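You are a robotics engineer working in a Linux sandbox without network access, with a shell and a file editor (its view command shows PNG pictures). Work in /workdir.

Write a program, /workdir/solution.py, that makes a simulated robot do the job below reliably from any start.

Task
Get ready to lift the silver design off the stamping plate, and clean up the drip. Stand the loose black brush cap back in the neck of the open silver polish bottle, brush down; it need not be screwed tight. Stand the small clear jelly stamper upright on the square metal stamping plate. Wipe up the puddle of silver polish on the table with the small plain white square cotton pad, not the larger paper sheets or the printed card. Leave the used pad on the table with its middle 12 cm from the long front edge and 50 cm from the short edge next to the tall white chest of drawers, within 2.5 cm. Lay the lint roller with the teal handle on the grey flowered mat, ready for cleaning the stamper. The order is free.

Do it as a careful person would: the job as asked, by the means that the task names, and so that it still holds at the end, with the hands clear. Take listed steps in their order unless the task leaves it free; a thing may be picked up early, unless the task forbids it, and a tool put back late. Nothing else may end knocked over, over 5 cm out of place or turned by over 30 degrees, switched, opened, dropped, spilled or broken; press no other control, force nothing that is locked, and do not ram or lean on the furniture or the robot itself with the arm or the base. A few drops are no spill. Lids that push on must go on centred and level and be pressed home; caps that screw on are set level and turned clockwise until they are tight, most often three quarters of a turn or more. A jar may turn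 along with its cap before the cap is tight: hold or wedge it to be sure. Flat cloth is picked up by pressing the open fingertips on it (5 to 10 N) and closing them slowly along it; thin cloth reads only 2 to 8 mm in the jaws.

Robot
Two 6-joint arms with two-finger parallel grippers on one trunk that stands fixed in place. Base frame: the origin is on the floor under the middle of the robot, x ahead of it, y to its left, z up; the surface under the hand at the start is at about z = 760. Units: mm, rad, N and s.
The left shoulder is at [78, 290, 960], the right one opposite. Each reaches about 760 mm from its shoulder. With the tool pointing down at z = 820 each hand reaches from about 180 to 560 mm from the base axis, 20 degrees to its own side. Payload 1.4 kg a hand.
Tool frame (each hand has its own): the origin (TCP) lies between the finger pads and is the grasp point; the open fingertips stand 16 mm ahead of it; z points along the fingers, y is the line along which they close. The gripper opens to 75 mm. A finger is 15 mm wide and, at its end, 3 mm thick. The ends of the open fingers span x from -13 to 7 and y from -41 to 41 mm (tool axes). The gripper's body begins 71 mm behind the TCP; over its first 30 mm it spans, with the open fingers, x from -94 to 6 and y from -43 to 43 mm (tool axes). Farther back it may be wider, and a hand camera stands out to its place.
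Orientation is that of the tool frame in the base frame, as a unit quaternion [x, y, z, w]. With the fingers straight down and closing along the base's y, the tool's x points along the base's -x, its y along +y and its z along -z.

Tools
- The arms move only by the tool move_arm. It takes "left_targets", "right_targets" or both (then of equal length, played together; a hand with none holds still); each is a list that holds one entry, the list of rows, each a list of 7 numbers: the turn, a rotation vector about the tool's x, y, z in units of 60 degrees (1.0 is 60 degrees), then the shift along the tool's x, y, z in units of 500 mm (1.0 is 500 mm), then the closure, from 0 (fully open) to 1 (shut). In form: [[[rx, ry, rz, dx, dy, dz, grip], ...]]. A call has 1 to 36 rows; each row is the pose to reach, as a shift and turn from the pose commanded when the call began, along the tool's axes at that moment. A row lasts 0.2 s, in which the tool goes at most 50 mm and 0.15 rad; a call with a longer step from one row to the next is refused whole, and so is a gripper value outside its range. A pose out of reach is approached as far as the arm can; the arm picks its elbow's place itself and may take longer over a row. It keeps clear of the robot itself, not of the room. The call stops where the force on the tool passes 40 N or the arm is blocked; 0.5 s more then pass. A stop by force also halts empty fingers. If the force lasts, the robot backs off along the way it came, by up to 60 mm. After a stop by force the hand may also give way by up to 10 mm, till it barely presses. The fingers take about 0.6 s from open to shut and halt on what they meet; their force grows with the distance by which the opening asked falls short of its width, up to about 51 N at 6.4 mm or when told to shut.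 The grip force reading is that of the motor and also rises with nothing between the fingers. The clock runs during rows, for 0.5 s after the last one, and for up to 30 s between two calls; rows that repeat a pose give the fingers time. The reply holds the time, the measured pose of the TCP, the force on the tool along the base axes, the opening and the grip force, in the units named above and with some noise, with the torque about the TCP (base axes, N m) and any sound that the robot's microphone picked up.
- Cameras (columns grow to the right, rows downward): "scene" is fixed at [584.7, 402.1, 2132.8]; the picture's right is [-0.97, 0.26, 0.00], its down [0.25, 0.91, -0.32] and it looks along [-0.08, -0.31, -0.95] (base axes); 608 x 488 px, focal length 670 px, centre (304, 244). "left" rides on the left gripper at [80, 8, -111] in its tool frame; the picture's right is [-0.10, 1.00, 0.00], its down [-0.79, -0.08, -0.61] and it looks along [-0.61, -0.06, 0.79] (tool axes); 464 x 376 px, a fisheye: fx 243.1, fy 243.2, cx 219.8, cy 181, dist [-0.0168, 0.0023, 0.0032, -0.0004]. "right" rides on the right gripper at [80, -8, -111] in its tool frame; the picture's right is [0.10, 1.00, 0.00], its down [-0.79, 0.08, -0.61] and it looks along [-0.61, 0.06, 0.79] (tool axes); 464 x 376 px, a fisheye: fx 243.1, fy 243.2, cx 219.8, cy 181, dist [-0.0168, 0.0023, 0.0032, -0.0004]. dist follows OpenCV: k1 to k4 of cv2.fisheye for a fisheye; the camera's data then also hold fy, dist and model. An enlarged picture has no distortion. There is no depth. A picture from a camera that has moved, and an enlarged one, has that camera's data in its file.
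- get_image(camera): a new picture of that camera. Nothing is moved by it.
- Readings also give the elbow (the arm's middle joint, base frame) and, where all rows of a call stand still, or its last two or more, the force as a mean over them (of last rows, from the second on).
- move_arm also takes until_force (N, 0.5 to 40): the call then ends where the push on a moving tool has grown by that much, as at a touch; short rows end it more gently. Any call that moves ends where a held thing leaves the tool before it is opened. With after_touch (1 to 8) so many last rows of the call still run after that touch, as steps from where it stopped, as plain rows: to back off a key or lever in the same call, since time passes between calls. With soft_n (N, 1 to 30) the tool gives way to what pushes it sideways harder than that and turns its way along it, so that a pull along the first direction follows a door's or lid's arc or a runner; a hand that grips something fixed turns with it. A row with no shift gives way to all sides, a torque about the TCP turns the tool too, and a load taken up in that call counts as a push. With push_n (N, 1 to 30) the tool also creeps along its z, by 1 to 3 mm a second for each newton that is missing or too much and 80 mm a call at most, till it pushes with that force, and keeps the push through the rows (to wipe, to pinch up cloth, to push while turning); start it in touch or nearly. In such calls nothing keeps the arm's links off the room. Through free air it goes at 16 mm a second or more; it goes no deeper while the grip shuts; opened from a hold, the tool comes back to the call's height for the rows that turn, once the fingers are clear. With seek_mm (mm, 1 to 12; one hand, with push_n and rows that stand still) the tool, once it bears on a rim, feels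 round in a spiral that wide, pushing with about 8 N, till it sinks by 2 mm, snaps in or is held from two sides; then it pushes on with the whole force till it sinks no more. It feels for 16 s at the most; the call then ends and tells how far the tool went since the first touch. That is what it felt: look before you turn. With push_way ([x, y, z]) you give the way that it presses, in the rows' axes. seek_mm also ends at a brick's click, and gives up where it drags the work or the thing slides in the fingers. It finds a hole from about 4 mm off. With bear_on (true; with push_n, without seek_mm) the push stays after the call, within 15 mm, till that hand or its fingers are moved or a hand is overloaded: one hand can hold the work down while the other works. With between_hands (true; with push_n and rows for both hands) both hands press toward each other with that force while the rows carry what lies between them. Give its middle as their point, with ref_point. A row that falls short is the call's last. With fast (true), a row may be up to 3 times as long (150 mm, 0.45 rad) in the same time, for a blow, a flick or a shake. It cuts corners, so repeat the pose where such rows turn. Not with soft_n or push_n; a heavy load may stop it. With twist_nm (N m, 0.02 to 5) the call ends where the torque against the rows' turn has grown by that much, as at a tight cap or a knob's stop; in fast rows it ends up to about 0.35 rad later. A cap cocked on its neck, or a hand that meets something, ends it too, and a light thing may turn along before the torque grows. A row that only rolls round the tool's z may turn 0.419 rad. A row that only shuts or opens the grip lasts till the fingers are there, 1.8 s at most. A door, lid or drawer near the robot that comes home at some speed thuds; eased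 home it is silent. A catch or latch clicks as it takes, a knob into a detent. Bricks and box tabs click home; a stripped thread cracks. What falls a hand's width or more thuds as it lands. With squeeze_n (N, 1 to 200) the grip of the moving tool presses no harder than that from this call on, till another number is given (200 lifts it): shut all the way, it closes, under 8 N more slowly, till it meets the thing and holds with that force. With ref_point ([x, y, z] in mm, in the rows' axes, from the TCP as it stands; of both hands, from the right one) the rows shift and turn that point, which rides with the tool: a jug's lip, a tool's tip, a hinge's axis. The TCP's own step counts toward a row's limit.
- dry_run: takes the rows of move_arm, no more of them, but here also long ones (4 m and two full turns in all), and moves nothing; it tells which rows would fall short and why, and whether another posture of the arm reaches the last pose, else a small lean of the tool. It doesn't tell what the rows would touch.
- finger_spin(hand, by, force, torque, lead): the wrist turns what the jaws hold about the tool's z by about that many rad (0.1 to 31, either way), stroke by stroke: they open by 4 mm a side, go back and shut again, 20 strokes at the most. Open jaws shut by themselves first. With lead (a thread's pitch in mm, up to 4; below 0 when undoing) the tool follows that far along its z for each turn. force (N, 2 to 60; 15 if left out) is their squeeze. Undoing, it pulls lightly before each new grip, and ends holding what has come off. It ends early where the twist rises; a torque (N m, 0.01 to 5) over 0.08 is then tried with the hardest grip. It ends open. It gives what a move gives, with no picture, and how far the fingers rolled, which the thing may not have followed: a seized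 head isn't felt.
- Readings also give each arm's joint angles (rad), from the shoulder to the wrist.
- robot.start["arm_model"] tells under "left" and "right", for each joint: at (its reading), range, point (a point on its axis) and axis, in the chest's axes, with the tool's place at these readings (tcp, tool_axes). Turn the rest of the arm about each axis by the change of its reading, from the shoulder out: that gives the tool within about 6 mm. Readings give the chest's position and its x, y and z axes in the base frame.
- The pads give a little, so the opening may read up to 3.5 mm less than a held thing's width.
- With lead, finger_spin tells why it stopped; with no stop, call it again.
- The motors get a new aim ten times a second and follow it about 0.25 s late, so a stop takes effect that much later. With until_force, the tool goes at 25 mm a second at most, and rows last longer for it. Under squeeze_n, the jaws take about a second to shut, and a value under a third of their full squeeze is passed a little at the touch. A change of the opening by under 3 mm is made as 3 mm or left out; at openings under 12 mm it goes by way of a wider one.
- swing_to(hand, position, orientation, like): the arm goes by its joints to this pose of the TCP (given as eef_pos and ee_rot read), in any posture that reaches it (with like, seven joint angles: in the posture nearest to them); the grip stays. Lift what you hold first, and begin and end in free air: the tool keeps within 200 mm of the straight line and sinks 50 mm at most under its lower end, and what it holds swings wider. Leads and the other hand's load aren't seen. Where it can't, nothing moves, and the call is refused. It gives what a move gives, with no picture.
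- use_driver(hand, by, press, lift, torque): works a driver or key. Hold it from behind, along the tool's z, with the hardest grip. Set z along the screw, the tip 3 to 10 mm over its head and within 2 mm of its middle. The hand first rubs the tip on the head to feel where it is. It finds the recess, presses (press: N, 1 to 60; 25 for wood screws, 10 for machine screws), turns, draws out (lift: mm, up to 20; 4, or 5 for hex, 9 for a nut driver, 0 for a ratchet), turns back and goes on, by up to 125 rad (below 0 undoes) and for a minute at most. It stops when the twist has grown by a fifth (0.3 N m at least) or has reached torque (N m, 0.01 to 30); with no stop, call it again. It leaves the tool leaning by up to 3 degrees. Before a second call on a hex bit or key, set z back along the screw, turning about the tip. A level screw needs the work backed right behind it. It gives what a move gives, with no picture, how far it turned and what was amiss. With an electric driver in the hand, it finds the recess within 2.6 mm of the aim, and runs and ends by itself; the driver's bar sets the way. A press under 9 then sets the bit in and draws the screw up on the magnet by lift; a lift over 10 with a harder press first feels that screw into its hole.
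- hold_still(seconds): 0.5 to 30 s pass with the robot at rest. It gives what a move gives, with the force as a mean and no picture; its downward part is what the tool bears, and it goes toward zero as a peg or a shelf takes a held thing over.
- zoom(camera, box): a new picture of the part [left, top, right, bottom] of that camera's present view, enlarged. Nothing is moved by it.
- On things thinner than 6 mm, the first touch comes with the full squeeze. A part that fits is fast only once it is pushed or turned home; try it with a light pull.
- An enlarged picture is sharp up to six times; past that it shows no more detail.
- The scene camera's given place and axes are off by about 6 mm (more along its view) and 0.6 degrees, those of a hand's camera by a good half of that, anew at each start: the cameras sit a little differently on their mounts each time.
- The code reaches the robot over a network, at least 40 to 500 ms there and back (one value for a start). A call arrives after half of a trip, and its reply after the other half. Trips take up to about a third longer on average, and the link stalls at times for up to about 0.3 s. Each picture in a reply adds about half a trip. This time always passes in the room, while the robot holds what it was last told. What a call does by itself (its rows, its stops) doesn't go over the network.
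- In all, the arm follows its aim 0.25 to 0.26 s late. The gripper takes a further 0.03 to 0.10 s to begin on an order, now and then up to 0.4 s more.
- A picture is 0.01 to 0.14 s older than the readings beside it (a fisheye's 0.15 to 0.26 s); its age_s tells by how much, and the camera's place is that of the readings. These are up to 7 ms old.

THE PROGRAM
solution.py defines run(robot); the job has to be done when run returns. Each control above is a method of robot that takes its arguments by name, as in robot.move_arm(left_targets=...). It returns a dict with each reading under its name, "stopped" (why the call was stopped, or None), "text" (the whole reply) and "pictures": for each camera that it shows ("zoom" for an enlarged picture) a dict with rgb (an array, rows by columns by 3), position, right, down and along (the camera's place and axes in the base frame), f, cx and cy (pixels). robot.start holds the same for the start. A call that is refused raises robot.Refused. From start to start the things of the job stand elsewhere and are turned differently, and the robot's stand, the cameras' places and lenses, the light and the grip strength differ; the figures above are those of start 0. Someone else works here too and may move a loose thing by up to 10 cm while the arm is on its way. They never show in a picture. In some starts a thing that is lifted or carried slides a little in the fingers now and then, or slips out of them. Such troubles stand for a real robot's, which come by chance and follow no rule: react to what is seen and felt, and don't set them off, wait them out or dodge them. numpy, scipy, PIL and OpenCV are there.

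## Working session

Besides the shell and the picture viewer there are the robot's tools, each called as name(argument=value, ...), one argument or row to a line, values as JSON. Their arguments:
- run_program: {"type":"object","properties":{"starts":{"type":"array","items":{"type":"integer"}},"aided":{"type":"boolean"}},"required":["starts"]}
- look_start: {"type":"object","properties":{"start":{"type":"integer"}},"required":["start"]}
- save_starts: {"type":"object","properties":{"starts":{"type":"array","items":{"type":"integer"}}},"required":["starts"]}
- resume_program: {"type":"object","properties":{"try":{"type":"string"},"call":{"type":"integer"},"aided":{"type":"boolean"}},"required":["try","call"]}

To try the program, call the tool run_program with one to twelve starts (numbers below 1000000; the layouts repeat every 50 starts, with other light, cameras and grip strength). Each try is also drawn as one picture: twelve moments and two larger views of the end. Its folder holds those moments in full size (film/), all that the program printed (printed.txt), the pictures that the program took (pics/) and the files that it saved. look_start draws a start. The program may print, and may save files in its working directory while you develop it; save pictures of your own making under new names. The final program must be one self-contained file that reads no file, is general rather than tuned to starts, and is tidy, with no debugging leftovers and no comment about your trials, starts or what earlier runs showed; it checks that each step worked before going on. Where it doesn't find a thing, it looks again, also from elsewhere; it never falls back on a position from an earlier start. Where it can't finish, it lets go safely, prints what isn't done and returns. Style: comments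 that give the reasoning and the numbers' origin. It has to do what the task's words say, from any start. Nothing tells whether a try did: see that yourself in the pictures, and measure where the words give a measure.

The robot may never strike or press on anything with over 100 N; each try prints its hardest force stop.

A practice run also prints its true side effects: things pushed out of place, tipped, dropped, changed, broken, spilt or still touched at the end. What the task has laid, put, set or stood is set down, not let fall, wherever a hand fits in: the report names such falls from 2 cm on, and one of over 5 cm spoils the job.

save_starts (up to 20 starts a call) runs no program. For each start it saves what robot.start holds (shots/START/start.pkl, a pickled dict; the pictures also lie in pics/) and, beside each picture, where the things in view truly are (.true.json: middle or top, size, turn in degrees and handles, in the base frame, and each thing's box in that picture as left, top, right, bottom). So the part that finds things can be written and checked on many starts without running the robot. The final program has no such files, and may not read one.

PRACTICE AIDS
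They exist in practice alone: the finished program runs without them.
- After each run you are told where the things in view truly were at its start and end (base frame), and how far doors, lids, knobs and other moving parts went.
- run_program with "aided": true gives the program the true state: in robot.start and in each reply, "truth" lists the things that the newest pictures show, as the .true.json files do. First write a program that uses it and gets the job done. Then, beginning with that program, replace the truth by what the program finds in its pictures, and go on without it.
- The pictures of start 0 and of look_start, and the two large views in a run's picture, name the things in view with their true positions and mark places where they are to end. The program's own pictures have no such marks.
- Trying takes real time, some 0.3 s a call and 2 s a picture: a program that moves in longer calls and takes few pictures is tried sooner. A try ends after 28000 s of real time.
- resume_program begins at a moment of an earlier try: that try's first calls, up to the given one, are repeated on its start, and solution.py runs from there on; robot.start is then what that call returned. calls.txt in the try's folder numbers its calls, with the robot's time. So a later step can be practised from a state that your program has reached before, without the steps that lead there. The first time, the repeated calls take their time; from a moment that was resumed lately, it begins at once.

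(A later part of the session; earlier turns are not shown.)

run_program(
  starts=[50,51,52,53,54,55,56,57,58,59],
  aided=true,
)

```text
start 50: the program ran to its end; ended at 638 s after 378 calls; force stops 0; side effects: none; picture: runs/054_start50/film.png
truly, at the start (base frame, mm): polish brush cap middle [641.0, 36.0, 770.0], turned 32.0 degrees; silver stamping polish middle [564.0, 45.0, 785.0], turned -66.0 degrees; jelly stamper middle [654.0, 183.0, 784.0], turned -109.0 degrees; penguin stamping plate middle [639.0, 62.0, 762.0], turned 127.0 degrees; cotton pad middle [400.0, -100.0, 761.0], its own corners [[369.0, -77.0, 761.0], [377.0, -131.0, 761.0], [431.0, -123.0, 761.0], [423.0, -69.0, 761.0]], 100% lying open; table front strip top [355.0, 50.0, 760.0], turned -90.0 degrees; lint roller middle [380.0, 295.0, 783.0], turned -150.0 degrees; flowered work mat middle [648.0, 50.0, 761.0], turned -90.0 degrees; sticky roll middle [336.0, 270.0, 783.0], turned to -0.0 degrees (shut 0.0, open 360.0); practice nail on the grey stand middle [533.0, 165.0, 778.0], turned -78.0 degrees; practice nail on the white stand middle [540.0, 220.0, 778.0], turned -95.0 degrees; polish brush cap middle [555.0, -205.0, 798.0], turned -115.0 degrees; practice nail on the pink stand middle [550.0, 305.0, 777.0], turned -86.0 degrees; practice nail on the black stand middle [600.0, 225.0, 778.0], turned -104.0 degrees; blue stamping polish middle [555.0, -205.0, 783.0], turned -115.0 degrees; jelly stamper head middle [654.0, 183.0, 813.0], slid to -0.0 (shut 0.0, open 4.0)
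truly, at the end (base frame, mm): polish brush cap middle [563.0, 47.0, 804.0], turned 22.0 degrees; silver stamping polish middle [563.0, 47.0, 785.0], turned -66.0 degrees; jelly stamper middle [640.0, 62.0, 785.0], turned -124.0 degrees; penguin stamping plate middle [638.0, 63.0, 762.0], turned 127.0 degrees; cotton pad middle [351.0, -209.0, 761.0], its own corners [[322.0, -184.0, 761.0], [327.0, -239.0, 761.0], [381.0, -233.0, 761.0], [376.0, -179.0, 761.0]], 100% lying open; table front strip top [355.0, 50.0, 760.0], turned -90.0 degrees; lint roller middle [611.0, 153.0, 784.0], turned 44.0 degrees; flowered work mat middle [647.0, 51.0, 761.0], turned -90.0 degrees
truly, parts that move: sticky roll turns from 0 (shut) to 360 (open) degrees: -0 at the start, -1.5 to -0 on the way, -1.3 at the end; jelly stamper head slides from 0 (shut) to 4 (open) mm: -0 at the start, -0 to -0 on the way, -0 at the end
All steps are done.
calls 378 time None real 899s goal err [ 2.  -3.7]

start 51: the program ran to its end; ended at 988 s after 526 calls; force stops 0; side effects: none; picture: runs/054_start51/film.png
truly, at the start (base frame, mm): polish brush cap middle [591.0, 35.0, 770.0], turned 32.0 degrees; silver stamping polish middle [506.0, 38.0, 785.0], turned 76.0 degrees; jelly stamper middle [612.0, 233.0, 784.0], turned 47.0 degrees; penguin stamping plate middle [589.0, 62.0, 762.0], turned 126.0 degrees; cotton pad middle [350.0, -100.0, 761.0], its own corners [[319.0, -77.0, 761.0], [327.0, -131.0, 761.0], [381.0, -123.0, 761.0], [373.0, -69.0, 761.0]], 100% lying open; table front strip top [305.0, 50.0, 760.0], turned -90.0 degrees; lint roller middle [381.0, 378.0, 783.0], turned -129.0 degrees; flowered work mat middle [598.0, 50.0,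 761.0], turned -90.0 degrees; sticky roll middle [349.0, 338.0, 783.0], turned to -0.0 degrees (shut 0.0, open 360.0); practice nail on the grey stand middle [483.0, 165.0, 778.0], turned -78.0 degrees; practice nail on the white stand middle [490.0, 220.0, 778.0], turned -95.0 degrees; polish brush cap middle [505.0, -205.0, 798.0], turned -115.0 degrees; practice nail on the pink stand middle [500.0, 305.0, 777.0], turned -86.0 degrees; blue stamping polish middle [505.0, -205.0, 783.0], turned -115.0 degrees; practice nail on the black stand middle [550.0, 225.0, 778.0], turned -104.0 degrees; polish brush cap middle [515.0, -265.0, 798.0], turned -101.0 degrees
truly, at the end (base frame, mm): polish brush cap middle [507.0, 35.0, 804.0], turned -35.0 degrees; silver stamping polish middle [507.0, 35.0, 785.0], turned 79.0 degrees; jelly stamper middle [591.0, 61.0, 785.0], turned 10.0 degrees; penguin stamping plate middle [589.0, 61.0, 762.0], turned 127.0 degrees; cotton pad middle [299.0, -201.0, 761.0], its own corners [[269.0, -176.0, 761.0], [274.0, -230.0, 761.0], [328.0, -226.0, 761.0], [323.0, -171.0, 761.0]], 100% lying open; table front strip top [305.0, 50.0, 760.0], turned -90.0 degrees; lint roller middle [582.0, 148.0, 784.0], turned -143.0 degrees; flowered work mat middle [598.0, 50.0, 761.0], turned -90.0 degrees
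truly, parts that move: sticky roll turns from 0 (shut) to 360 (open) degrees: -0 at the start, -6.6 to 0.6 on the way, -6.6 at the end; jelly stamper head slides from 0 (shut) to 4 (open) mm: -0 at the start, -0 to -0 on the way, -0 at the end
Could not stand the brush cap in the bottle this time: the right arm was stopped: stopped in row 11 (right hand): the held thing left the tool; the commanded pose is now the measured one
All steps are done.
calls 526 time None real 1245s goal err [ 1.4 -1.8]

start 52: the program ran to its end; ended at 588 s after 444 calls; force stops 0; side effects: none; picture: runs/054_start52/film.png
truly, at the start (base frame, mm): polish brush cap middle [641.0, -15.0, 770.0], turned 32.0 degrees; silver stamping polish middle [572.0, -12.0, 785.0], turned 156.0 degrees; jelly stamper middle [662.0, 178.0, 784.0], turned -6.0 degrees; penguin stamping plate middle [639.0, 12.0, 762.0], turned 126.0 degrees; cotton pad middle [400.0, -150.0, 761.0], its own corners [[369.0, -127.0, 761.0], [377.0, -181.0, 761.0], [431.0, -173.0, 761.0], [423.0, -119.0, 761.0]], 100% lying open; table front strip top [355.0, 0.0, 760.0], turned -90.0 degrees; lint roller middle [353.0, 170.0, 783.0], turned -140.0 degrees; flowered work mat middle [648.0, 0.0, 761.0], turned -90.0 degrees; sticky roll middle [314.0, 137.0, 783.0], turned to -0.0 degrees (shut 0.0, open 360.0); practice nail on the grey stand middle [533.0, 115.0, 778.0], turned -78.0 degrees; practice nail on the white stand middle [540.0, 170.0, 778.0], turned -95.0 degrees; polish brush cap middle [555.0, -255.0, 798.0], turned -115.0 degrees; blue stamping polish middle [555.0, -255.0, 783.0], turned -115.0 degrees; practice nail on the pink stand middle [550.0, 255.0, 777.0],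 turned -86.0 degrees; polish brush cap middle [565.0, -315.0, 798.0], turned -101.0 degrees; practice nail on the black stand middle [600.0, 175.0, 778.0], turned -104.0 degrees
truly, at the end (base frame, mm): polish brush cap middle [571.0, -12.0, 804.0], turned 107.0 degrees; silver stamping polish middle [571.0, -12.0, 785.0], turned 156.0 degrees; jelly stamper middle [642.0, 12.0, 785.0], turned -44.0 degrees; penguin stamping plate middle [639.0, 12.0, 762.0], turned 127.0 degrees; cotton pad middle [345.0, -254.0, 761.0], its own corners [[316.0, -229.0, 761.0], [321.0, -284.0, 761.0], [375.0, -279.0, 761.0], [370.0, -224.0, 761.0]], 100% lying open; table front strip top [355.0, 0.0, 760.0], turned -90.0 degrees; lint roller middle [622.0, 94.0, 784.0], turned 37.0 degrees; flowered work mat middle [648.0, 0.0, 761.0], turned -90.0 degrees
truly, parts that move: sticky roll turns from 0 (shut) to 360 (open) degrees: -0 at the start, -0 to 1.5 on the way, 1.1 at the end; jelly stamper head slides from 0 (shut) to 4 (open) mm: -0 at the start, -0 to -0 on the way, -0 at the end
All steps are done.
calls 444 time None real 981s goal err [ 1.2 -2.6]

start 53: the program ran to its end; ended at 503 s after 402 calls; force stops 0; side effects: none; picture: runs/054_start53/film.png
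truly, at the start (base frame, mm): polish brush cap middle [641.0, 85.0, 770.0], turned 32.0 degrees; silver stamping polish middle [569.0, 130.0, 785.0], turned 146.0 degrees; jelly stamper middle [620.0, 202.0, 784.0], turned 95.0 degrees; penguin stamping plate middle [639.0, 112.0, 762.0], turned 126.0 degrees; cotton pad middle [400.0, -50.0, 761.0], its own corners [[369.0, -27.0, 761.0], [377.0, -81.0, 761.0], [431.0, -73.0, 761.0], [423.0, -19.0, 761.0]], 100% lying open; table front strip top [355.0, 100.0, 760.0], turned -90.0 degrees; lint roller middle [293.0, 361.0, 783.0], turned -61.0 degrees; flowered work mat middle [648.0, 100.0, 761.0], turned -90.0 degrees; sticky roll middle [317.0, 316.0, 783.0], turned to -0.0 degrees (shut 0.0, open 360.0); practice nail on the grey stand middle [533.0, 215.0, 778.0], turned -78.0 degrees; practice nail on the white stand middle [540.0, 270.0, 778.0], turned -95.0 degrees; polish brush cap middle [570.0, -280.0, 798.0], turned -59.0 degrees; gel polish bottle middle [570.0, -280.0, 783.0], turned -59.0 degrees; practice nail on the pink stand middle [550.0, 355.0, 777.0], turned -86.0 degrees; polish brush cap middle [565.0, -215.0, 798.0], turned -101.0 degrees; practice nail on the black stand middle [600.0, 275.0, 778.0], turned -104.0 degrees
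truly, at the end (base frame, mm): polish brush cap middle [569.0, 130.0, 804.0], turned 50.0 degrees; silver stamping polish middle [569.0, 130.0, 785.0], turned 146.0 degrees; jelly stamper middle [641.0, 110.0, 785.0], turned 102.0 degrees; penguin stamping plate middle [639.0, 111.0, 762.0], turned 127.0 degrees; cotton pad middle [355.0, -146.0, 761.0], its own corners [[324.0, -123.0, 761.0], [333.0, -177.0, 761.0], [387.0, -168.0, 761.0], [378.0, -114.0, 761.0]], 100% lying open; table front strip top [355.0, 100.0, 760.0], turned -90.0 degrees; lint roller middle [574.0, 14.0, 784.0], turned -67.0 degrees; flowered work mat middle [648.0, 100.0, 761.0], turned -90.0 degrees
truly, parts that move: sticky roll turns from 0 (shut) to 360 (open) degrees: -0 at the start, -0.7 to 0.5 on the way, 0.5 at the end; jelly stamper head slides from 0 (shut) to 4 (open) mm: -0 at the start, -0 to -0 on the way, -0 at the end
All steps are done.
calls 402 time None real 834s goal err [-0.2  0.3]

start 54: the program ran to its end; ended at 679 s after 470 calls; force stops 0; side effects: none; picture: runs/054_start54/film.png
truly, at the start (base frame, mm): polish brush cap middle [591.0, -14.0, 770.0], turned 32.0 degrees; silver stamping polish middle [530.0, -147.0, 785.0], turned -17.0 degrees; jelly stamper middle [720.0, 177.0, 784.0], turned 75.0 degrees; penguin stamping plate middle [589.0, 12.0, 762.0], turned 127.0 degrees; cotton pad middle [350.0, -150.0, 761.0], its own corners [[319.0, -127.0, 761.0], [327.0, -181.0, 761.0], [381.0, -173.0, 761.0], [373.0, -119.0, 761.0]], 100% lying open; table front strip top [305.0, 0.0, 760.0], turned -90.0 degrees; lint roller middle [358.0, 187.0, 783.0], turned 73.0 degrees; flowered work mat middle [598.0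, 0.0, 761.0], turned -90.0 degrees; sticky roll middle [373.0, 236.0, 783.0], turned to -0.0 degrees (shut 0.0, open 360.0); practice nail on the grey stand middle [483.0, 115.0, 778.0], turned -78.0 degrees; practice nail on the white stand middle [490.0, 170.0, 778.0], turned -95.0 degrees; polish brush cap middle [505.0, -255.0, 798.0], turned -115.0 degrees; practice nail on the pink stand middle [500.0, 255.0, 777.0], turned -86.0 degrees; blue stamping polish middle [505.0, -255.0, 783.0], turned -115.0 degrees; polish brush cap middle [515.0, -315.0, 798.0], turned -101.0 degrees; practice nail on the black stand middle [550.0, 175.0, 778.0], turned -104.0 degrees
truly, at the end (base frame, mm): polish brush cap middle [530.0, -146.0, 804.0], turned -54.0 degrees; silver stamping polish middle [530.0, -146.0, 785.0], turned -17.0 degrees; jelly stamper middle [590.0, 12.0, 785.0], turned 68.0 degrees; penguin stamping plate middle [589.0, 12.0, 762.0], turned 127.0 degrees; cotton pad middle [300.0, -251.0, 761.0], its own corners [[299.0, -213.0, 761.0], [262.0, -252.0, 761.0], [301.0, -290.0, 761.0], [339.0, -250.0, 761.0]], 100% lying open; table front strip top [305.0, 0.0, 760.0], turned -90.0 degrees; lint roller middle [570.0, 97.0, 784.0], turned 38.0 degrees; flowered work mat middle [598.0, 1.0, 761.0], turned -90.0 degrees
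truly, parts that move: sticky roll turns from 0 (shut) to 360 (open) degrees: -0 at the start, -0.8 to 9.8 on the way, 5.9 at the end; jelly stamper head slides from 0 (shut) to 4 (open) mm: -0 at the start, -0 to -0 on the way, -0 at the end; dryer fan turns from 0 (shut) to 360 (open) degrees: 0 at the start, 0 to 0 on the way, 0 at the end; dryer power key slides from 0 (shut) to 2 (open) mm: -0 at the start, -0 to -0 on the way, -0 at the end
All steps are done.
calls 470 time None real 1014s goal err [ 3.4 -1.1]

start 55: the program ran to its end; ended at 771 s after 426 calls; force stops 0; side effects: none; picture: runs/054_start55/film.png
truly, at the start (base frame, mm): polish brush cap middle [591.0, 86.0, 770.0], turned 32.0 degrees; silver stamping polish middle [540.0, 19.0, 785.0], turned 115.0 degrees; jelly stamper middle [675.0, 239.0, 784.0], turned -40.0 degrees; penguin stamping plate middle [589.0, 112.0, 762.0], turned 127.0 degrees; cotton pad middle [350.0, -50.0, 761.0], its own corners [[319.0, -27.0, 761.0], [327.0, -81.0, 761.0], [381.0, -73.0, 761.0], [373.0, -19.0, 761.0]], 100% lying open; table front strip top [305.0, 100.0, 760.0], turned -90.0 degrees; lint roller middle [315.0, 223.0, 783.0], turned -168.0 degrees; flowered work mat middle [598.0, 100.0, 761.0], turned -90.0 degrees; sticky roll middle [265.0, 212.0, 783.0], turned to -0.0 degrees (shut 0.0, open 360.0); practice nail on the grey stand middle [483.0, 215.0, 778.0], turned -78.0 degrees; polish brush cap middle [505.0, -155.0, 798.0], turned -115.0 degrees; practice nail on the white stand middle [490.0, 270.0, 778.0], turned -95.0 degrees; blue stamping polish middle [505.0, -155.0, 783.0], turned -115.0 degrees; polish brush cap middle [515.0, -215.0, 798.0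], turned -101.0 degrees; white stamping polish middle [515.0, -215.0, 783.0], turned -101.0 degrees; practice nail on the black stand middle [550.0, 275.0, 778.0], turned -104.0 degrees
truly, at the end (base frame, mm): polish brush cap middle [542.0, 20.0, 804.0], turned -95.0 degrees; silver stamping polish middle [542.0, 20.0, 785.0], turned 115.0 degrees; jelly stamper middle [589.0, 112.0, 785.0], turned -44.0 degrees; penguin stamping plate middle [590.0, 111.0, 762.0], turned 127.0 degrees; cotton pad middle [306.0, -153.0, 761.0], its own corners [[274.0, -133.0, 761.0], [286.0, -185.0, 761.0], [339.0, -172.0, 761.0], [326.0, -120.0, 761.0]], 100% lying open; table front strip top [305.0, 100.0, 760.0], turned -90.0 degrees; lint roller middle [571.0, 203.0, 784.0], turned -135.0 degrees; flowered work mat middle [598.0, 101.0, 761.0], turned -90.0 degrees; practice nail on the yellow stand middle [505.0, 415.0, 777.0], turned -68.0 degrees
truly, parts that move: sticky roll turns from 0 (shut) to 360 (open) degrees: -0 at the start, -1.1 to 0.3 on the way, -0.7 at the end; jelly stamper head slides from 0 (shut) to 4 (open) mm: -0 at the start, -0 to -0 on the way, -0 at the end; dispenser lid turns from 0 (shut) to 125 (open) degrees: 0 at the start, 0 to 0 on the way, 0 at the end
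Could not stand the stamper on the plate this time: the stamper is not where it was
All steps are done.
calls 426 time None real 1090s goal err [ 2.2 -1.5]

start 56: the program ran to its end; ended at 620 s after 411 calls; force stops 0; side effects: none; picture: runs/054_start56/film.png
truly, at the start (base frame, mm): polish brush cap middle [591.0, 36.0, 770.0], turned 32.0 degrees; silver stamping polish middle [516.0, 60.0, 785.0], turned 91.0 degrees; jelly stamper middle [595.0, 154.0, 784.0], turned -146.0 degrees; penguin stamping plate middle [589.0, 62.0, 762.0], turned 127.0 degrees; cotton pad middle [350.0, -100.0, 761.0], its own corners [[319.0, -77.0, 761.0], [327.0, -131.0, 761.0], [381.0, -123.0, 761.0], [373.0, -69.0, 761.0]], 100% lying open; table front strip top [305.0, 50.0, 760.0], turned -90.0 degrees; lint roller middle [352.0, 393.0, 783.0], turned -154.0 degrees; flowered work mat middle [598.0, 50.0, 761.0], turned -90.0 degrees; practice nail on the grey stand middle [483.0, 165.0, 778.0], turned -78.0 degrees; sticky roll middle [306.0, 370.0, 783.0], turned to -0.0 degrees (shut 0.0, open 360.0); practice nail on the white stand middle [490.0, 220.0, 778.0], turned -95.0 degrees; polish brush cap middle [505.0, -205.0, 798.0], turned -115.0 degrees; practice nail on the pink stand middle [500.0, 305.0, 777.0], turned -86.0 degrees; blue stamping polish middle [505.0, -205.0, 783.0], turned -115.0 degrees; practice nail on the black stand middle [550.0, 225.0, 778.0], turned -104.0 degrees; jelly stamper head middle [595.0, 154.0, 813.0], slid to -0.0 (shut 0.0, open 4.0)
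truly, at the end (base frame, mm): polish brush cap middle [515.0, 57.0, 804.0], turned 104.0 degrees; silver stamping polish middle [515.0, 57.0, 785.0], turned 92.0 degrees; jelly stamper middle [591.0, 61.0, 785.0], turned -153.0 degrees; penguin stamping plate middle [589.0, 62.0, 762.0], turned 127.0 degrees; cotton pad middle [300.0, -202.0, 761.0], its own corners [[270.0, -177.0, 761.0], [276.0, -232.0, 761.0], [330.0, -226.0, 761.0], [324.0, -172.0, 761.0]], 100% lying open; table front strip top [305.0, 50.0, 760.0], turned -90.0 degrees; lint roller middle [614.0, 170.0, 784.0], turned -150.0 degrees; flowered work mat middle [598.0, 50.0, 761.0], turned -90.0 degrees
truly, parts that move: sticky roll turns from 0 (shut) to 360 (open) degrees: -0 at the start, -0 to 2.2 on the way, 2 at the end; jelly stamper head slides from 0 (shut) to 4 (open) mm: -0 at the start, -0 to -0 on the way, -0 at the end
All steps are done.
calls 411 time None real 965s goal err [ 2.  -2.2]

start 57: the program ran to its end; ended at 822 s after 546 calls; force stops 0; side effects: none; picture: runs/054_start57/film.png
truly, at the start (base frame, mm): polish brush cap middle [641.0, 35.0, 770.0], turned 32.0 degrees; silver stamping polish middle [580.0, -128.0, 785.0], turned -116.0 degrees; jelly stamper middle [654.0, 167.0, 784.0], turned 163.0 degrees; penguin stamping plate middle [639.0, 62.0, 762.0], turned 126.0 degrees; cotton pad middle [400.0, -100.0, 761.0], its own corners [[369.0, -77.0, 761.0], [377.0, -131.0, 761.0], [431.0, -123.0, 761.0], [423.0, -69.0, 761.0]], 100% lying open; table front strip top [355.0, 50.0, 760.0], turned -90.0 degrees; lint roller middle [296.0, 218.0, 783.0], turned 125.0 degrees; flowered work mat middle [648.0, 50.0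, 761.0], turned -90.0 degrees; sticky roll middle [267.0, 260.0, 783.0], turned to -0.0 degrees (shut 0.0, open 360.0); polish brush cap middle [555.0, -205.0, 798.0], turned -115.0 degrees; practice nail on the grey stand middle [533.0, 165.0, 778.0], turned -78.0 degrees; practice nail on the white stand middle [540.0, 220.0, 778.0], turned -95.0 degrees; polish brush cap middle [565.0, -265.0, 798.0], turned -101.0 degrees; blue stamping polish middle [555.0, -205.0, 783.0], turned -115.0 degrees; white stamping polish middle [565.0, -265.0, 783.0], turned -101.0 degrees; practice nail on the pink stand middle [550.0, 305.0, 777.0], turned -86.0 degrees
truly, at the end (base frame, mm): polish brush cap middle [578.0, -125.0, 804.0], turned -43.0 degrees; silver stamping polish middle [578.0, -125.0, 785.0], turned -117.0 degrees; jelly stamper middle [635.0, 65.0, 785.0], turned -166.0 degrees; penguin stamping plate middle [638.0, 64.0, 762.0], turned 127.0 degrees; cotton pad middle [346.0, -207.0, 761.0], its own corners [[317.0, -182.0, 761.0], [321.0, -237.0, 761.0], [375.0, -232.0, 761.0], [371.0, -177.0, 761.0]], 100% lying open; table front strip top [355.0, 50.0, 760.0], turned -90.0 degrees; lint roller middle [610.0, 138.0, 784.0], turned 45.0 degrees; flowered work mat middle [646.0, 52.0, 761.0], turned -90.0 degrees
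truly, parts that move: sticky roll turns from 0 (shut) to 360 (open) degrees: -0 at the start, -6.4 to 13.7 on the way, -5.2 at the end; jelly stamper head slides from 0 (shut) to 4 (open) mm: -0 at the start, -0 to -0 on the way, -0 at the end; dispenser lid turns from 0 (shut) to 125 (open) degrees: 0 at the start, 0 to 0 on the way, 0 at the end
All steps are done.
calls 546 time None real 1208s goal err [ 2.7 -4.2]

start 58: the program ran to its end; ended at 556 s after 383 calls; force stops 0; side effects: none; picture: runs/054_start58/film.png
truly, at the start (base frame, mm): polish brush cap middle [541.0, -15.0, 770.0], turned 32.0 degrees; silver stamping polish middle [482.0, 77.0, 785.0], turned -80.0 degrees; jelly stamper middle [651.0, 59.0, 784.0], turned 85.0 degrees; penguin stamping plate middle [539.0, 12.0, 762.0], turned 126.0 degrees; cotton pad middle [300.0, -150.0, 761.0], its own corners [[269.0, -127.0, 761.0], [277.0, -181.0, 761.0], [331.0, -173.0, 761.0], [323.0, -119.0, 761.0]], 100% lying open; table front strip top [255.0, 0.0, 760.0], turned -90.0 degrees; lint roller middle [268.0, 289.0, 783.0], turned 38.0 degrees; flowered work mat middle [548.0, 0.0, 761.0], turned -90.0 degrees; practice nail on the grey stand middle [433.0, 115.0, 778.0], turned -78.0 degrees; practice nail on the white stand middle [440.0, 170.0, 778.0], turned -95.0 degrees; polish brush cap middle [455.0, -255.0, 798.0], turned -115.0 degrees; sticky roll middle [308.0, 321.0, 783.0], turned to -0.0 degrees (shut 0.0, open 360.0); blue stamping polish middle [455.0, -255.0, 783.0], turned -115.0 degrees; practice nail on the pink stand middle [450.0, 255.0, 777.0], turned -86.0 degrees; practice nail on the black stand middle [500.0, 175.0, 778.0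], turned -104.0 degrees; polish brush cap middle [465.0, -315.0, 798.0], turned -101.0 degrees
truly, at the end (base frame, mm): polish brush cap middle [480.0, 76.0, 804.0], turned 106.0 degrees; silver stamping polish middle [480.0, 76.0, 785.0], turned -80.0 degrees; jelly stamper middle [535.0, 14.0, 785.0], turned 84.0 degrees; penguin stamping plate middle [537.0, 11.0, 762.0], turned 126.0 degrees; cotton pad middle [252.0, -247.0, 761.0], its own corners [[221.0, -223.0, 761.0], [229.0, -277.0, 761.0], [283.0, -270.0, 761.0], [275.0, -216.0, 761.0]], 100% lying open; table front strip top [255.0, 0.0, 760.0], turned -90.0 degrees; lint roller middle [450.0, -56.0, 784.0], turned -83.0 degrees; flowered work mat middle [546.0, -1.0, 761.0], turned -90.0 degrees; polish brush cap middle [470.0, -380.0, 798.0], turned -59.0 degrees; polish brush cap middle [465.0, -315.0, 798.0], turned -101.0 degrees; gel polish bottle middle [470.0, -380.0, 783.0], turned -59.0 degrees; clean-up brush middle [465.0, 423.0, 764.0], turned 3.0 degrees; white stamping polish middle [465.0, -315.0, 783.0], turned -101.0 degrees; polish brush cap middle [455.0, -255.0, 798.0], turned -115.0 degrees; dotting tool middle [462.0, 381.0, 764.0], turned -4.0 degrees; practice nail on the yellow stand middle [455.0, 315.0, 777.0], turned -68.0 degrees
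truly, parts that move: sticky roll turns from 0 (shut) to 360 (open) degrees: -0 at the start, -0.5 to 15.8 on the way, 15.7 at the end; jelly stamper head slides from 0 (shut) to 4 (open) mm: -0 at the start, -0 to -0 on the way, -0 at the end
All steps are done.
calls 383 time None real 904s goal err [3.4 1.5]

start 59: the program ran to its end; ended at 645 s after 432 calls; force stops 0; side effects: none; picture: runs/054_start59/film.png
truly, at the start (base frame, mm): polish brush cap middle [591.0, 35.0, 770.0], turned 32.0 degrees; silver stamping polish middle [497.0, 64.0, 785.0], turned -37.0 degrees; jelly stamper middle [633.0, 139.0, 784.0], turned -161.0 degrees; penguin stamping plate middle [589.0, 62.0, 762.0], turned 126.0 degrees; cotton pad middle [350.0, -100.0, 761.0], its own corners [[319.0, -77.0, 761.0], [327.0, -131.0, 761.0], [381.0, -123.0, 761.0], [373.0, -69.0, 761.0]], 100% lying open; table front strip top [305.0, 50.0, 760.0], turned -90.0 degrees; lint roller middle [339.0, 461.0, 783.0], turned 3.0 degrees; flowered work mat middle [598.0, 50.0, 761.0], turned -90.0 degrees; practice nail on the white stand middle [490.0, 220.0, 778.0], turned -95.0 degrees; practice nail on the grey stand middle [483.0, 165.0, 778.0], turned -78.0 degrees; practice nail on the pink stand middle [500.0, 305.0, 777.0], turned -86.0 degrees; practice nail on the black stand middle [550.0, 225.0, 778.0], turned -104.0 degrees; practice nail on the yellow stand middle [505.0, 365.0, 777.0], turned -68.0 degrees; sticky roll middle [390.0, 463.0, 783.0], turned to -0.0 degrees (shut 0.0, open 360.0); polish brush cap middle [505.0, -205.0, 798.0], turned -115.0 degrees; practice nail on the green stand middle [560.0, 305.0, 777.0], turned -77.0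 degrees
truly, at the end (base frame, mm): polish brush cap middle [496.0, 64.0, 804.0], turned 98.0 degrees; silver stamping polish middle [496.0, 64.0, 785.0], turned -36.0 degrees; jelly stamper middle [586.0, 63.0, 785.0], turned -169.0 degrees; penguin stamping plate middle [589.0, 62.0, 762.0], turned 127.0 degrees; cotton pad middle [297.0, -206.0, 761.0], its own corners [[269.0, -179.0, 761.0], [271.0, -234.0, 761.0], [325.0, -233.0, 761.0], [324.0, -178.0, 761.0]], 100% lying open; table front strip top [305.0, 50.0, 760.0], turned -90.0 degrees; lint roller middle [590.0, 152.0, 784.0], turned 22.0 degrees; flowered work mat middle [598.0, 50.0, 761.0], turned -90.0 degrees
truly, parts that move: sticky roll turns from 0 (shut) to 360 (open) degrees: -0 at the start, -1 to 1.4 on the way, -0.9 at the end; jelly stamper head slides from 0 (shut) to 4 (open) mm: -0 at the start, -0 to -0 on the way, -0 at the end
All steps are done.
calls 432 time None real 1267s goal err [ 2.  -2.5]
```

```bash
cd /workdir; cat t91.py; ls *.py | tr '\n' ' '; python t91.py 054_start50 054_start52 054_start53 054_start54 054_start56 054_start58
```

```text
"the wiped place in the last survey of runs"
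import dev,sys,numpy as np,cv2
from PIL import Image
M=dev.load();ims=[]
for run in sys.argv[1:]:
    V=dev.views(run,M);mat=[v for v in V if v.tag=='mat'][0].extra['centre'];w=[v for v in V if v.tag=='wideplan'][-1]
    P=M.grid(M.at_height(mat+[-255,-95,0],760),(70,200),.6);im=w.sample(P).astype(float);im=np.clip((im/np.median(im,(0,1))-1)*330+150,0,255).astype(np.uint8)
    cv2.putText(im,run,(2,12),0,.45,(255,0,0));ims.append(im)
while len(ims)%2: ims.append(0*ims[0])
Image.fromarray(np.vstack([np.hstack(ims[i:i+2]) for i in range(0,len(ims),2)])).save('v/b.png')
capd.py data.py dev.py devrun.py ed.py exp1.py exp10.py exp11.py exp12.py exp13.py exp14.py exp15.py exp16.py exp2.py exp3.py exp4.py exp5.py exp6.py exp7.py exp8.py exp9.py feas.py kin0.py lay.py lib.py loc0.py ov.py show.py side.py solution.py t1.py t10.py t100.py t101.py t102.py t103.py t11.py t12.py t13.py t14.py t15.py t16.py t17.py t18.py t19.py t2.py t20.py t21.py t22.py t23.py t24.py t25.py t26.py t27.py t28.py t29.py t3.py t30.py t31.py t32.py t33.py t34.py t35.py t36.py t37.py t38.py t39.py t4.py t40.py t41.py t42.py t43.py t44.py t45.py t46.py t47.py t48.py t49.py t5.py t50.py t51.py t52.py t53.py t54.py t55.py t56.py t57.py t58.py t6.py t60.py t61.py t62.py t63.py t64.py t65.py t66.py t67.py t68.py t69.py t7.py t70.py t71.py t72.py t73.py t74.py t75.py t76.py t77.py t78.py t79.py t8.py t80.py t81.py t82.py t83.py t84.py t85.py t86.py t87.py t88.py t89.py t9.py t90.py t91.py t92.py t93.py t94.py t95.py t96.py t97.py t98.py t99.py tools.py vis0.py 
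```

View /workdir/v/b.png

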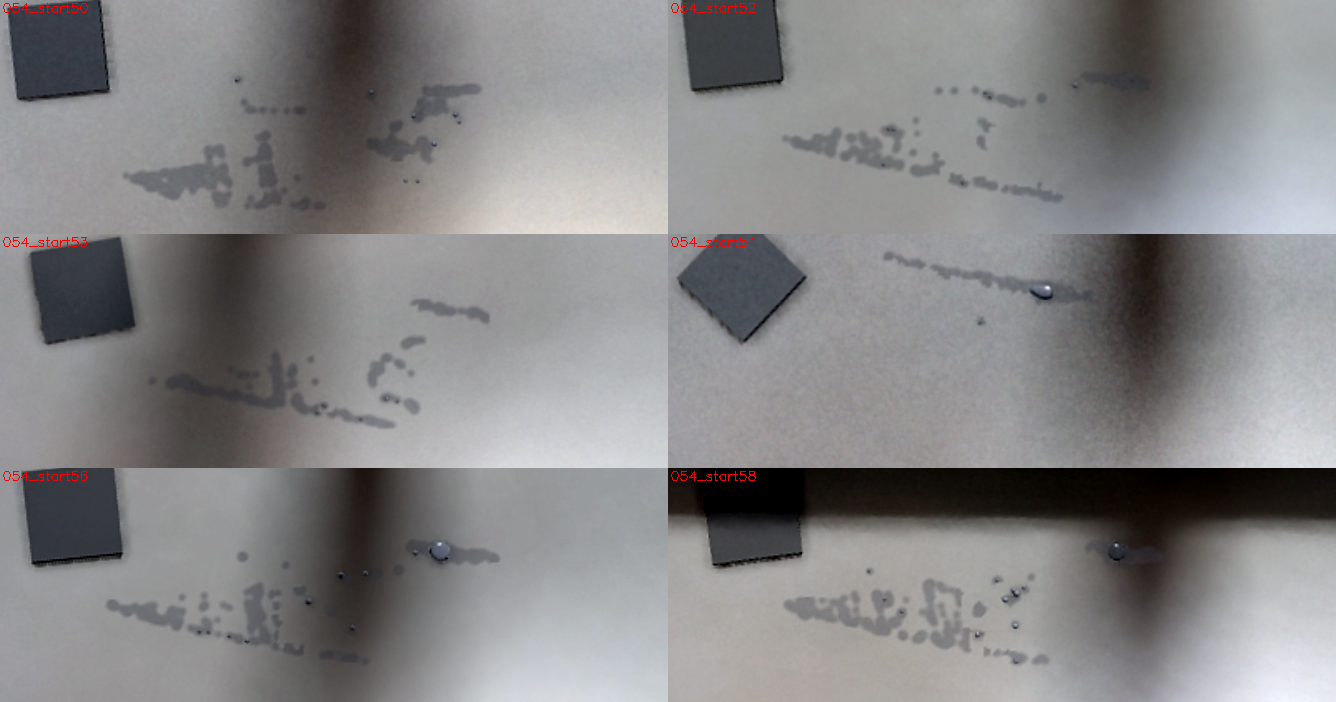

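```bash
cd /workdir && for s in 50 51 52 53 54 55 56 57 58 59; do echo $s $(grep -c PADSLIDE runs/054_start$s/log.txt) $(grep SURVEY runs/054_start$s/log.txt | grep -o "puddles \[[^]]*\]" | tr '\n' ' '); done; grep -A40 PADSLIDE runs/054_start54/log.txt | grep -v "fit the" | cut -c1-150 | head -50; cat > t104.py <<'EOF'
"the wiped place in the last surveys of runs"
import dev,sys,numpy as np,cv2
from PIL import Image
M=dev.load();ims=[]
for run in sys.argv[1:]:
    V=dev.views(run,M);mat=[v for v in V if v.tag=='mat'][0].extra['centre']
    for w in [v for v in V if v.tag=='wideplan'][-3:]:
        P=M.grid(M.at_height(mat+[-255,-95,0],760),(80,200),.9);im=w.sample(P).astype(float);im=np.clip((im/np.median(im,(0,1))-1)*330+150,0,255).astype(np.uint8)
        cv2.putText(im,f"{run} {w.extra['n']}",(2,12),0,.45,(255,0,0));ims.append(im)
Image.fromarray(np.vstack([np.hstack(ims[i:i+3]) for i in range(0,len(ims),3)])).save('v/b.png')
EOF
python t104.py 054_start54 054_start57 054_start59 054_start55
```

```text
50 2 puddles [1298] puddles [1361] puddles [1293] puddles [1200] puddles [104] puddles [55]
51 2 puddles [1253] puddles [1240] puddles [1160] puddles [1155] puddles [1167] puddles [152] puddles [] puddles []
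52 1 puddles [1192] puddles [1089] puddles [1088] puddles [1097] puddles []
53 1 puddles [1270] puddles [1178] puddles [1178] puddles [1175] puddles []
54 2 puddles [1192] puddles [1066] puddles [1062] puddles [1073] puddles [297] puddles [104]
55 1 puddles [1210] puddles [1096] puddles [1098] puddles [1094] puddles [1096] puddles [1104] puddles []
56 1 puddles [1211] puddles [1132] puddles [1127] puddles [1129] puddles [1126] puddles [122]
57 2 puddles [1240, 314] puddles [1156, 278] puddles [1151, 296] puddles [1157, 299] puddles [817] puddles [173, 74] puddles [134]
58 1 puddles [1179] puddles [1063] puddles [1053] puddles [1043] puddles [136]
59 2 puddles [1240] puddles [1159] puddles [1153] puddles [1160] puddles [186] puddles []
[323] PADSLIDE right cost 0.1 [[ 281.9  -62.4   12. ]
 [ 282.3   61.6   12. ]
 [ 361.8   61.3    5. ]
 [ 312.4 -200.5   35. ]
 [ 302.9 -251.1    6. ]]
[331]   approach z 800 [-0.4  1.8  3.9] 1.1deg
[335]   approach z 782 [-0.6  2.  -0.9] 1.1deg
[336]   pressed [-0.3  2.3  2.5]
[340]   slid, pad off [10.2 -0.7] hand off pad [-1.1  1.2  3.4] F [2.9, -1.7, 5.9]
[343]    no locate at [274.8  58.2 782. ]
[344]   slid, pad off [-6.4 -5. ] hand off pad [-1.1  1.6  4.5] F [-2.1, -3.9, 3.1]
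[352]   slid, pad off [1.5 3.1] hand off pad [-0.5  0.7  3.2] F [-2.3, -0.6, 3.9]
[357]   slid, pad off [25.3 17.8] hand off pad [-6.6  3.2  4.8] F [2.8, 5.2, 7.3]
[361]   slid, pad off [ 4.1 -1. ] hand off pad [-12.3   3.9   5.1] F [3.7, 4.0, 6.9]
[363]   jaws 32 31.9
[368]   clings True lift [-6.7 -2.4 23.6]
[371]   jaws 50 49.9
[375]   clings False lift [-4.4  0.8 14.3]
[396] SURVEY capped bottle [ -68.5 -146.3] | plate [-8.9 11.8 36.4] | stamper [-8.7 11.6] | lint roller [-28.   96.1  37.5] | cotton pad [-301.4 -262.
[396] PADSLIDE right cost 0.1 [[ 267.4  -94.1   12. ]
 [ 267.8   29.9   12. ]
 [ 344.9   29.7    5. ]
 [ 305.7 -232.2   35. ]
 [ 302.9 -251.1    6. ]]
[404]   approach z 800 [ 1.  -2.4  1.8] 0.7deg
[408]   approach z 782 [-0.8  0.4 -0. ] 0.6deg
[409]   pressed [-0.4  0.4  2.3]
[413]   slid, pad off [ 0.5 -9.4] hand off pad [-1.9  1.8  3.6] F [-1.6, -3.9, 3.3]
[416]    no locate at [262.7  30.8 781.8]
[417]   slid, pad off [-3.6 -1.8] hand off pad [-1.5  2.6  4.3] F [-1.8, -5.1, 4.0]
[433]   slid, pad off [3.9 2.6] hand off pad [ 0.8 -1.   3.6] F [2.1, 4.0, 4.4]
[438]   slid, pad off [6.8 8.6] hand off pad [-0.4 -2.   4.5] F [3.5, 3.8, 6.3]
[442]   slid, pad off [-2.1  0.1] hand off pad [-0.1 -1.9  4.1] F [4.6, 4.1, 6.0]
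[444]   jaws 32 31.9
[449]   clings False lift [-6.6 -1.8 22.3]
[470] SURVEY capped bottle [ -68.5 -146.3] | plate [-8.9 11.8 36.4] | stamper [-8.3 11.9] | lint roller [-28.   96.1  37.5] | cotton pad [-298.2 -252.
[470] All steps are done.
```

View /workdir/v/b.png

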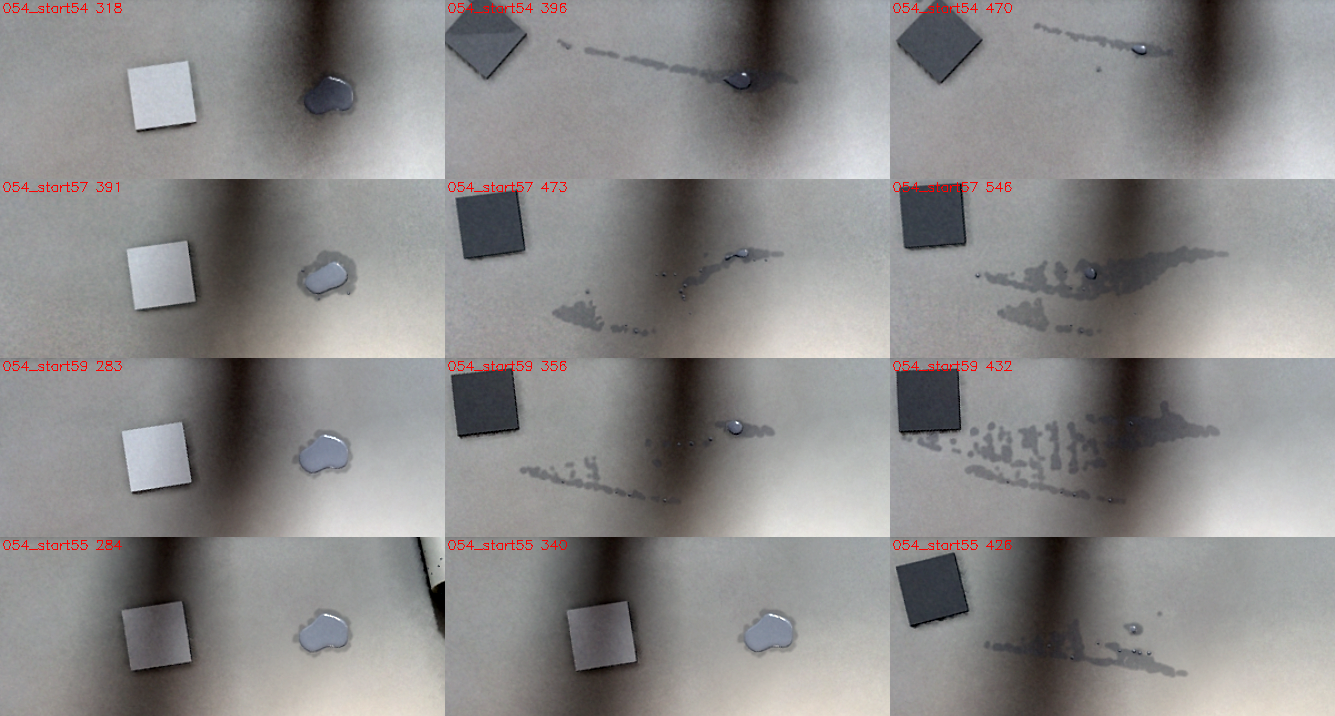

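```bash
cd /workdir && for i in $(seq 1 16); do echo "== exp$i $(wc -l < exp$i.py)"; grep -m2 -h '"""\|^#\|^"' exp$i.py | cut -c1-200; done; tail -50 exp16.py | cut -c1-220; ls runs | sed 's/_start.*//' | uniq -c | awk '{printf "%s:%s ",$2,$1}'
```

```text
== exp1 93
== exp2 28
== exp3 25
== exp4 30
== exp5 51
== exp6 44
== exp7 20
== exp8 18
== exp9 40
== exp10 16
== exp11 29
== exp12 50
== exp13 37
== exp14 36
== exp15 33
== exp16 33
from exp5 import *
PAD.least_close=0.05
def run(robot):
    try: run_(robot)
    except Exception as e:
        import traceback;log(traceback.format_exc());print(repr(e)[:150])
def run_(robot):
    s=int(os.getcwd().split('start')[-1]);v=VARIANT[s];print(v)
    j,a=begin(robot);S=j.survey;P=S.puddles()[0].mean(0)[:2]
    def measure(t):
        mid=at_height(P+[-20,-70],760);pl=Plan(j.mat.scene.cover(corners(mid,(100,220)),.4),mid,(100,220),.5);dev.keep('m'+t,pl.view)
        S.places[PAD]=PAD.find(pl,3)[0][0]
    def go(to,step=5,tol=10):
        for k in range(5):
            way=at_height(to-a.pose()[0][:2],0)
            if np.linalg.norm(way)<tol: break
            a.glide(a.pose()[0]+way,step,push_n=e.PUSH);a.locate()
        e.x=np.r_[a.pose()[0][:2],e.x[2]];log('at',a.pose()[0][:2]-P,'to',to-P,k)
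    def path(stops,step=5):
        p=a.pose()[0];a.glide([p+at_height(d,0) for d in stops],step,push_n=e.PUSH);a.locate();log('path end',a.pose()[0][:2]-P)
    def new():
        e=PadSlide([a],S,[(*(P+[0,40]),5)]);a.swing([a.aside(300,400,.5),a.solve(*e.over(130))[0]],opening=e.OPENING);e.press();return e
    def done(t): go(P-[0,75],5,15);e.release();a.withdraw();measure(t)
    def snap(t): dev.keep('w'+t,a.picture(),x=e.x);log('lead',a.aim[0]-a.reading()[0],a.reply['right_contact_force'])
    def off(t): e.release();a.withdraw();measure(t)
    measure('0');e=new()
    if v.startswith('regather'):
        go(P-[0,72],5,7);go(P+[0,38],5,15)
        if v=='regather2': go(P+[0,15],5,8);go(P+[0,40],5,8);go(P+[0,15],5,8);go(P+[0,40],5,8)
        done('1');e=new();go(P+[0,50],1.5,6);go(P+[0,10],1,10);done('2')
    if v.startswith('fill'):
        go(P+[-68,-70]);go(P+[-68,62]);go(P+[0,62],5,5);go(P+[0,-5],1,5);snap('0');go(P-[0,220],float(v[4:]),30);snap('1');off('1')
VARIANT={9:'regather',1:'regather',7:'regather2',11:'regather2',6:'fill5',13:'fill10',19:'fill20',8:'fill7'}
003:1 004:1 005:1 006:6 007:1 008:1 009:1 010:2 011:1 012:2 013:1 014:1 015:2 016:2 017:2 018:2 019:2 020:2 021:2 022:2 023:2 024:1 025:1 026:12 027:2 028:6 029:6 030:4 031:3 032:3 033:8 034:2 035:1 036:1 037:3 038:1 039:10 040:4 041:4 042:12 043:12 044:6 045:6 046:2 047:8 048:10 049:8 050:6 051:8 052:9 053:8 054:10 
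```

```bash
cd /workdir && grep -h "VARIANT *=" exp*.py | cut -c1-330; for i in 12 13 14 15; do echo "== $i"; grep -h "if v" exp$i.py | cut -c1-260; done
```

```text
VARIANT={9:dict(up=1.5),1:dict(up=1.5),6:dict(up=3),13:dict(step=4),0:dict(step=6),4:dict(up=1.5,step=3),19:dict(up=1.5,step=7),2:dict(off=-15),8:dict(off=-15,step=2.5),7:dict(op=8),10:dict(push=6,wait=20),11:dict(op=40,push=4)}
VARIANT={9:'wait',1:'rest',6:'circle15',13:'circle28',0:'far',4:'ystrokes',19:'xstrokes',2:'faststrokes',8:'slowstrokes',7:'hardstrokes',10:'farfast',11:'circle20'}
VARIANT={9:'soak38',1:'soak10',6:'squeeze',13:'steps',4:'halves',19:'soak-10'}
VARIANT={9:'long5',1:'long2.5',6:'long10',13:'stepsback',19:'clean5',8:'clean3'}
VARIANT={9:'bites',19:'bites2'}
VARIANT={9:'regather',1:'regather',7:'regather2',11:'regather2',6:'fill5',13:'fill10',19:'fill20',8:'fill7'}
VARIANT={1:'dab',4:'held',6:'fast',9:'light',13:'hard',19:'slide+dab'}
VARIANT={9:(1,5,None),1:(1,3,None),4:(1,7,None),6:(4,5,None),13:(9,5,None),19:(1,5,1.5),0:(1,1.5,3),2:(7,2,'pinch')}
VARIANT={9:'plain',19:'raised',6:'long',13:'back',4:'circle',0:'twice'}
== 12
    if v=='wait':
    if v=='rest':
    if v.startswith('circle'):
    if v=='far': go(P+[0,85])
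    if v=='farfast': go(P+[0,85],15)
    if v=='ystrokes':
    if v=='xstrokes':
    if v=='faststrokes':
    if v=='slowstrokes':
    if v=='hardstrokes':
== 13
    if v.startswith('soak'):
    if v=='squeeze':
    if v=='steps':
    if v=='halves':
== 14
    if v.startswith('long'):
    if v=='stepsback':
    if v.startswith('clean'):
== 15
```

```bash
cd /workdir && python - <<'EOF'
from ed import *
sub('h_job.py','left < (150 if self.wipes == 1 else 350)','left < (90 if self.wipes == 1 else 350)')
s=open('src/a_core.py').read()
if not s.startswith('"""'):
    open('src/a_core.py','w').write('''"""Cap into the bottle, stamper onto the plate, lint roller onto the mat, puddle wiped, pad put by.

The arms' readings are off by millimetres and degrees, and the brush has 1.3 mm of play in the
bottle's neck, so all is done by sight. The scene camera maps the flowered mat and finds the things
by their outlines; each hand finds its own true pose by matching its picture against that map.
After every step the arms park and the table is surveyed anew. That tells whether the step worked,
and where a thing that has slipped or been moved now is.
"""
'''+s)
EOF
cat > lint.py <<'EOF'
import ast,re,dev,collections
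s=dev.source();T=ast.parse(s)
for i,l in enumerate(s.split('\n'),1):
    if len(l)>120: print('long',i,len(l),l.strip()[:200])
used=collections.Counter()
for n in ast.walk(T):
    if isinstance(n,ast.Name) and isinstance(n.ctx,ast.Load): used[n.id]+=1
    if isinstance(n,ast.Attribute) and isinstance(n.ctx,ast.Load): used[n.attr]+=1
for n in ast.walk(T):
    names=[]
    if isinstance(n,(ast.FunctionDef,ast.ClassDef)): names=[n.name]
    if isinstance(n,ast.Name) and isinstance(n.ctx,ast.Store): names=[n.id]
    if isinstance(n,ast.Attribute) and isinstance(n.ctx,ast.Store): names=[n.attr]
    if isinstance(n,ast.alias): names=[n.asname or n.name]
    for k in names:
        if not used[k] and not k.startswith('__') and k!='_': print('unused',k,getattr(n,'lineno',0))
    if isinstance(n,ast.FunctionDef):
        loads={m.id for m in ast.walk(n) if isinstance(m,ast.Name) and isinstance(m.ctx,ast.Load)}
        for k in [a.arg for a in n.args.args]+[m.id for m in ast.walk(n) if isinstance(m,ast.Name) and isinstance(m.ctx,ast.Store)]:
            if k not in loads and k not in('self','_'): print('local',n.name,k,n.lineno)
print(len(s.split('\n')),'lines',re.findall(r'.*\b(?:trial|earlier run|debug|start \d|TODO|open\()\b.*',s))
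EOF
python lint.py
```

```text
long 1245 124 fit = least_squares(lambda v: v[0] + v[1] * offsets - k, [np.median(k), 0], loss="cauchy", f_scale=2, x_scale=[1, 0.01])
long 1316 122 total, k = cheapest(cost, lambda k: crowding(arm, *pick_out(places, k), self.PARTING, self.obstacles, self.PLUMB))
long 1486 124 way, place, pitch, roll = combinations([1.0, -1.0], np.arange(-28.0, -71, -14), np.radians(np.arange(55, 136, 5.0)),
long 1492 130 p = place[:, None] * heading(0.0) + ROLLER.z * UP + ((ROLLER.z + lowest - TABLE_Z - 4.5) / np.cos(roll))[:, None] * inward
long 1897 121 start = front - 40 * out + (-500 - front[1]) / right[1] * right  # only at the corner is the floor beyond
local blocks x 870
local judge plan 914
local judge x 914
local lines eye 982
local find expected 1071
local misleading turns 1367
local grips arm 1465
local grips arm 1525
2037 lines []
```

```bash
cd /workdir && python - <<'EOF'
from ed import *
sub('f_survey.py','''[np.median(k), 0], loss="cauchy", f_scale=2, x_scale=[1, 0.01])''','''[np.median(k), 0], loss="cauchy", f_scale=2,
                        x_scale=[1, 0.01])''')
sub('g_errand.py','''        total, k = cheapest(cost, lambda k: crowding(arm, *pick_out(places, k), self.PARTING, self.obstacles, self.PLUMB))''','''        total, k = cheapest(cost, lambda k: crowding(arm, *pick_out(places, k), self.PARTING, self.obstacles,
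                                                     self.PLUMB))''')
sub('g_errand.py','''        way, place, pitch, roll = combinations([1.0, -1.0], np.arange(-28.0, -71, -14), np.radians(np.arange(55, 136, 5.0)),
                                               np.radians(np.arange(-20, 21, 10.0)))''','''        way, place, pitch, roll = combinations([1.0, -1.0], np.arange(-28.0, -71, -14),
                                               np.radians(np.arange(55, 136, 5)), np.radians(np.arange(-20, 21, 10)))''')
sub('g_errand.py','''        p = place[:, None] * heading(0.0) + ROLLER.z * UP + ((ROLLER.z + lowest - TABLE_Z - 4.5) / np.cos(roll))[:, None] * inward''','''        depth = (ROLLER.z + lowest - TABLE_Z - 4.5) / np.cos(roll)
        p = place[:, None] * heading(0.0) + ROLLER.z * UP + depth[:, None] * inward''')
sub('h_job.py','''# only at the corner is the floor beyond''','''# only by the corner is floor beyond''')
EOF
python lint.py | grep -v local; cp -r src src_055
```

```text
2040 lines []
```

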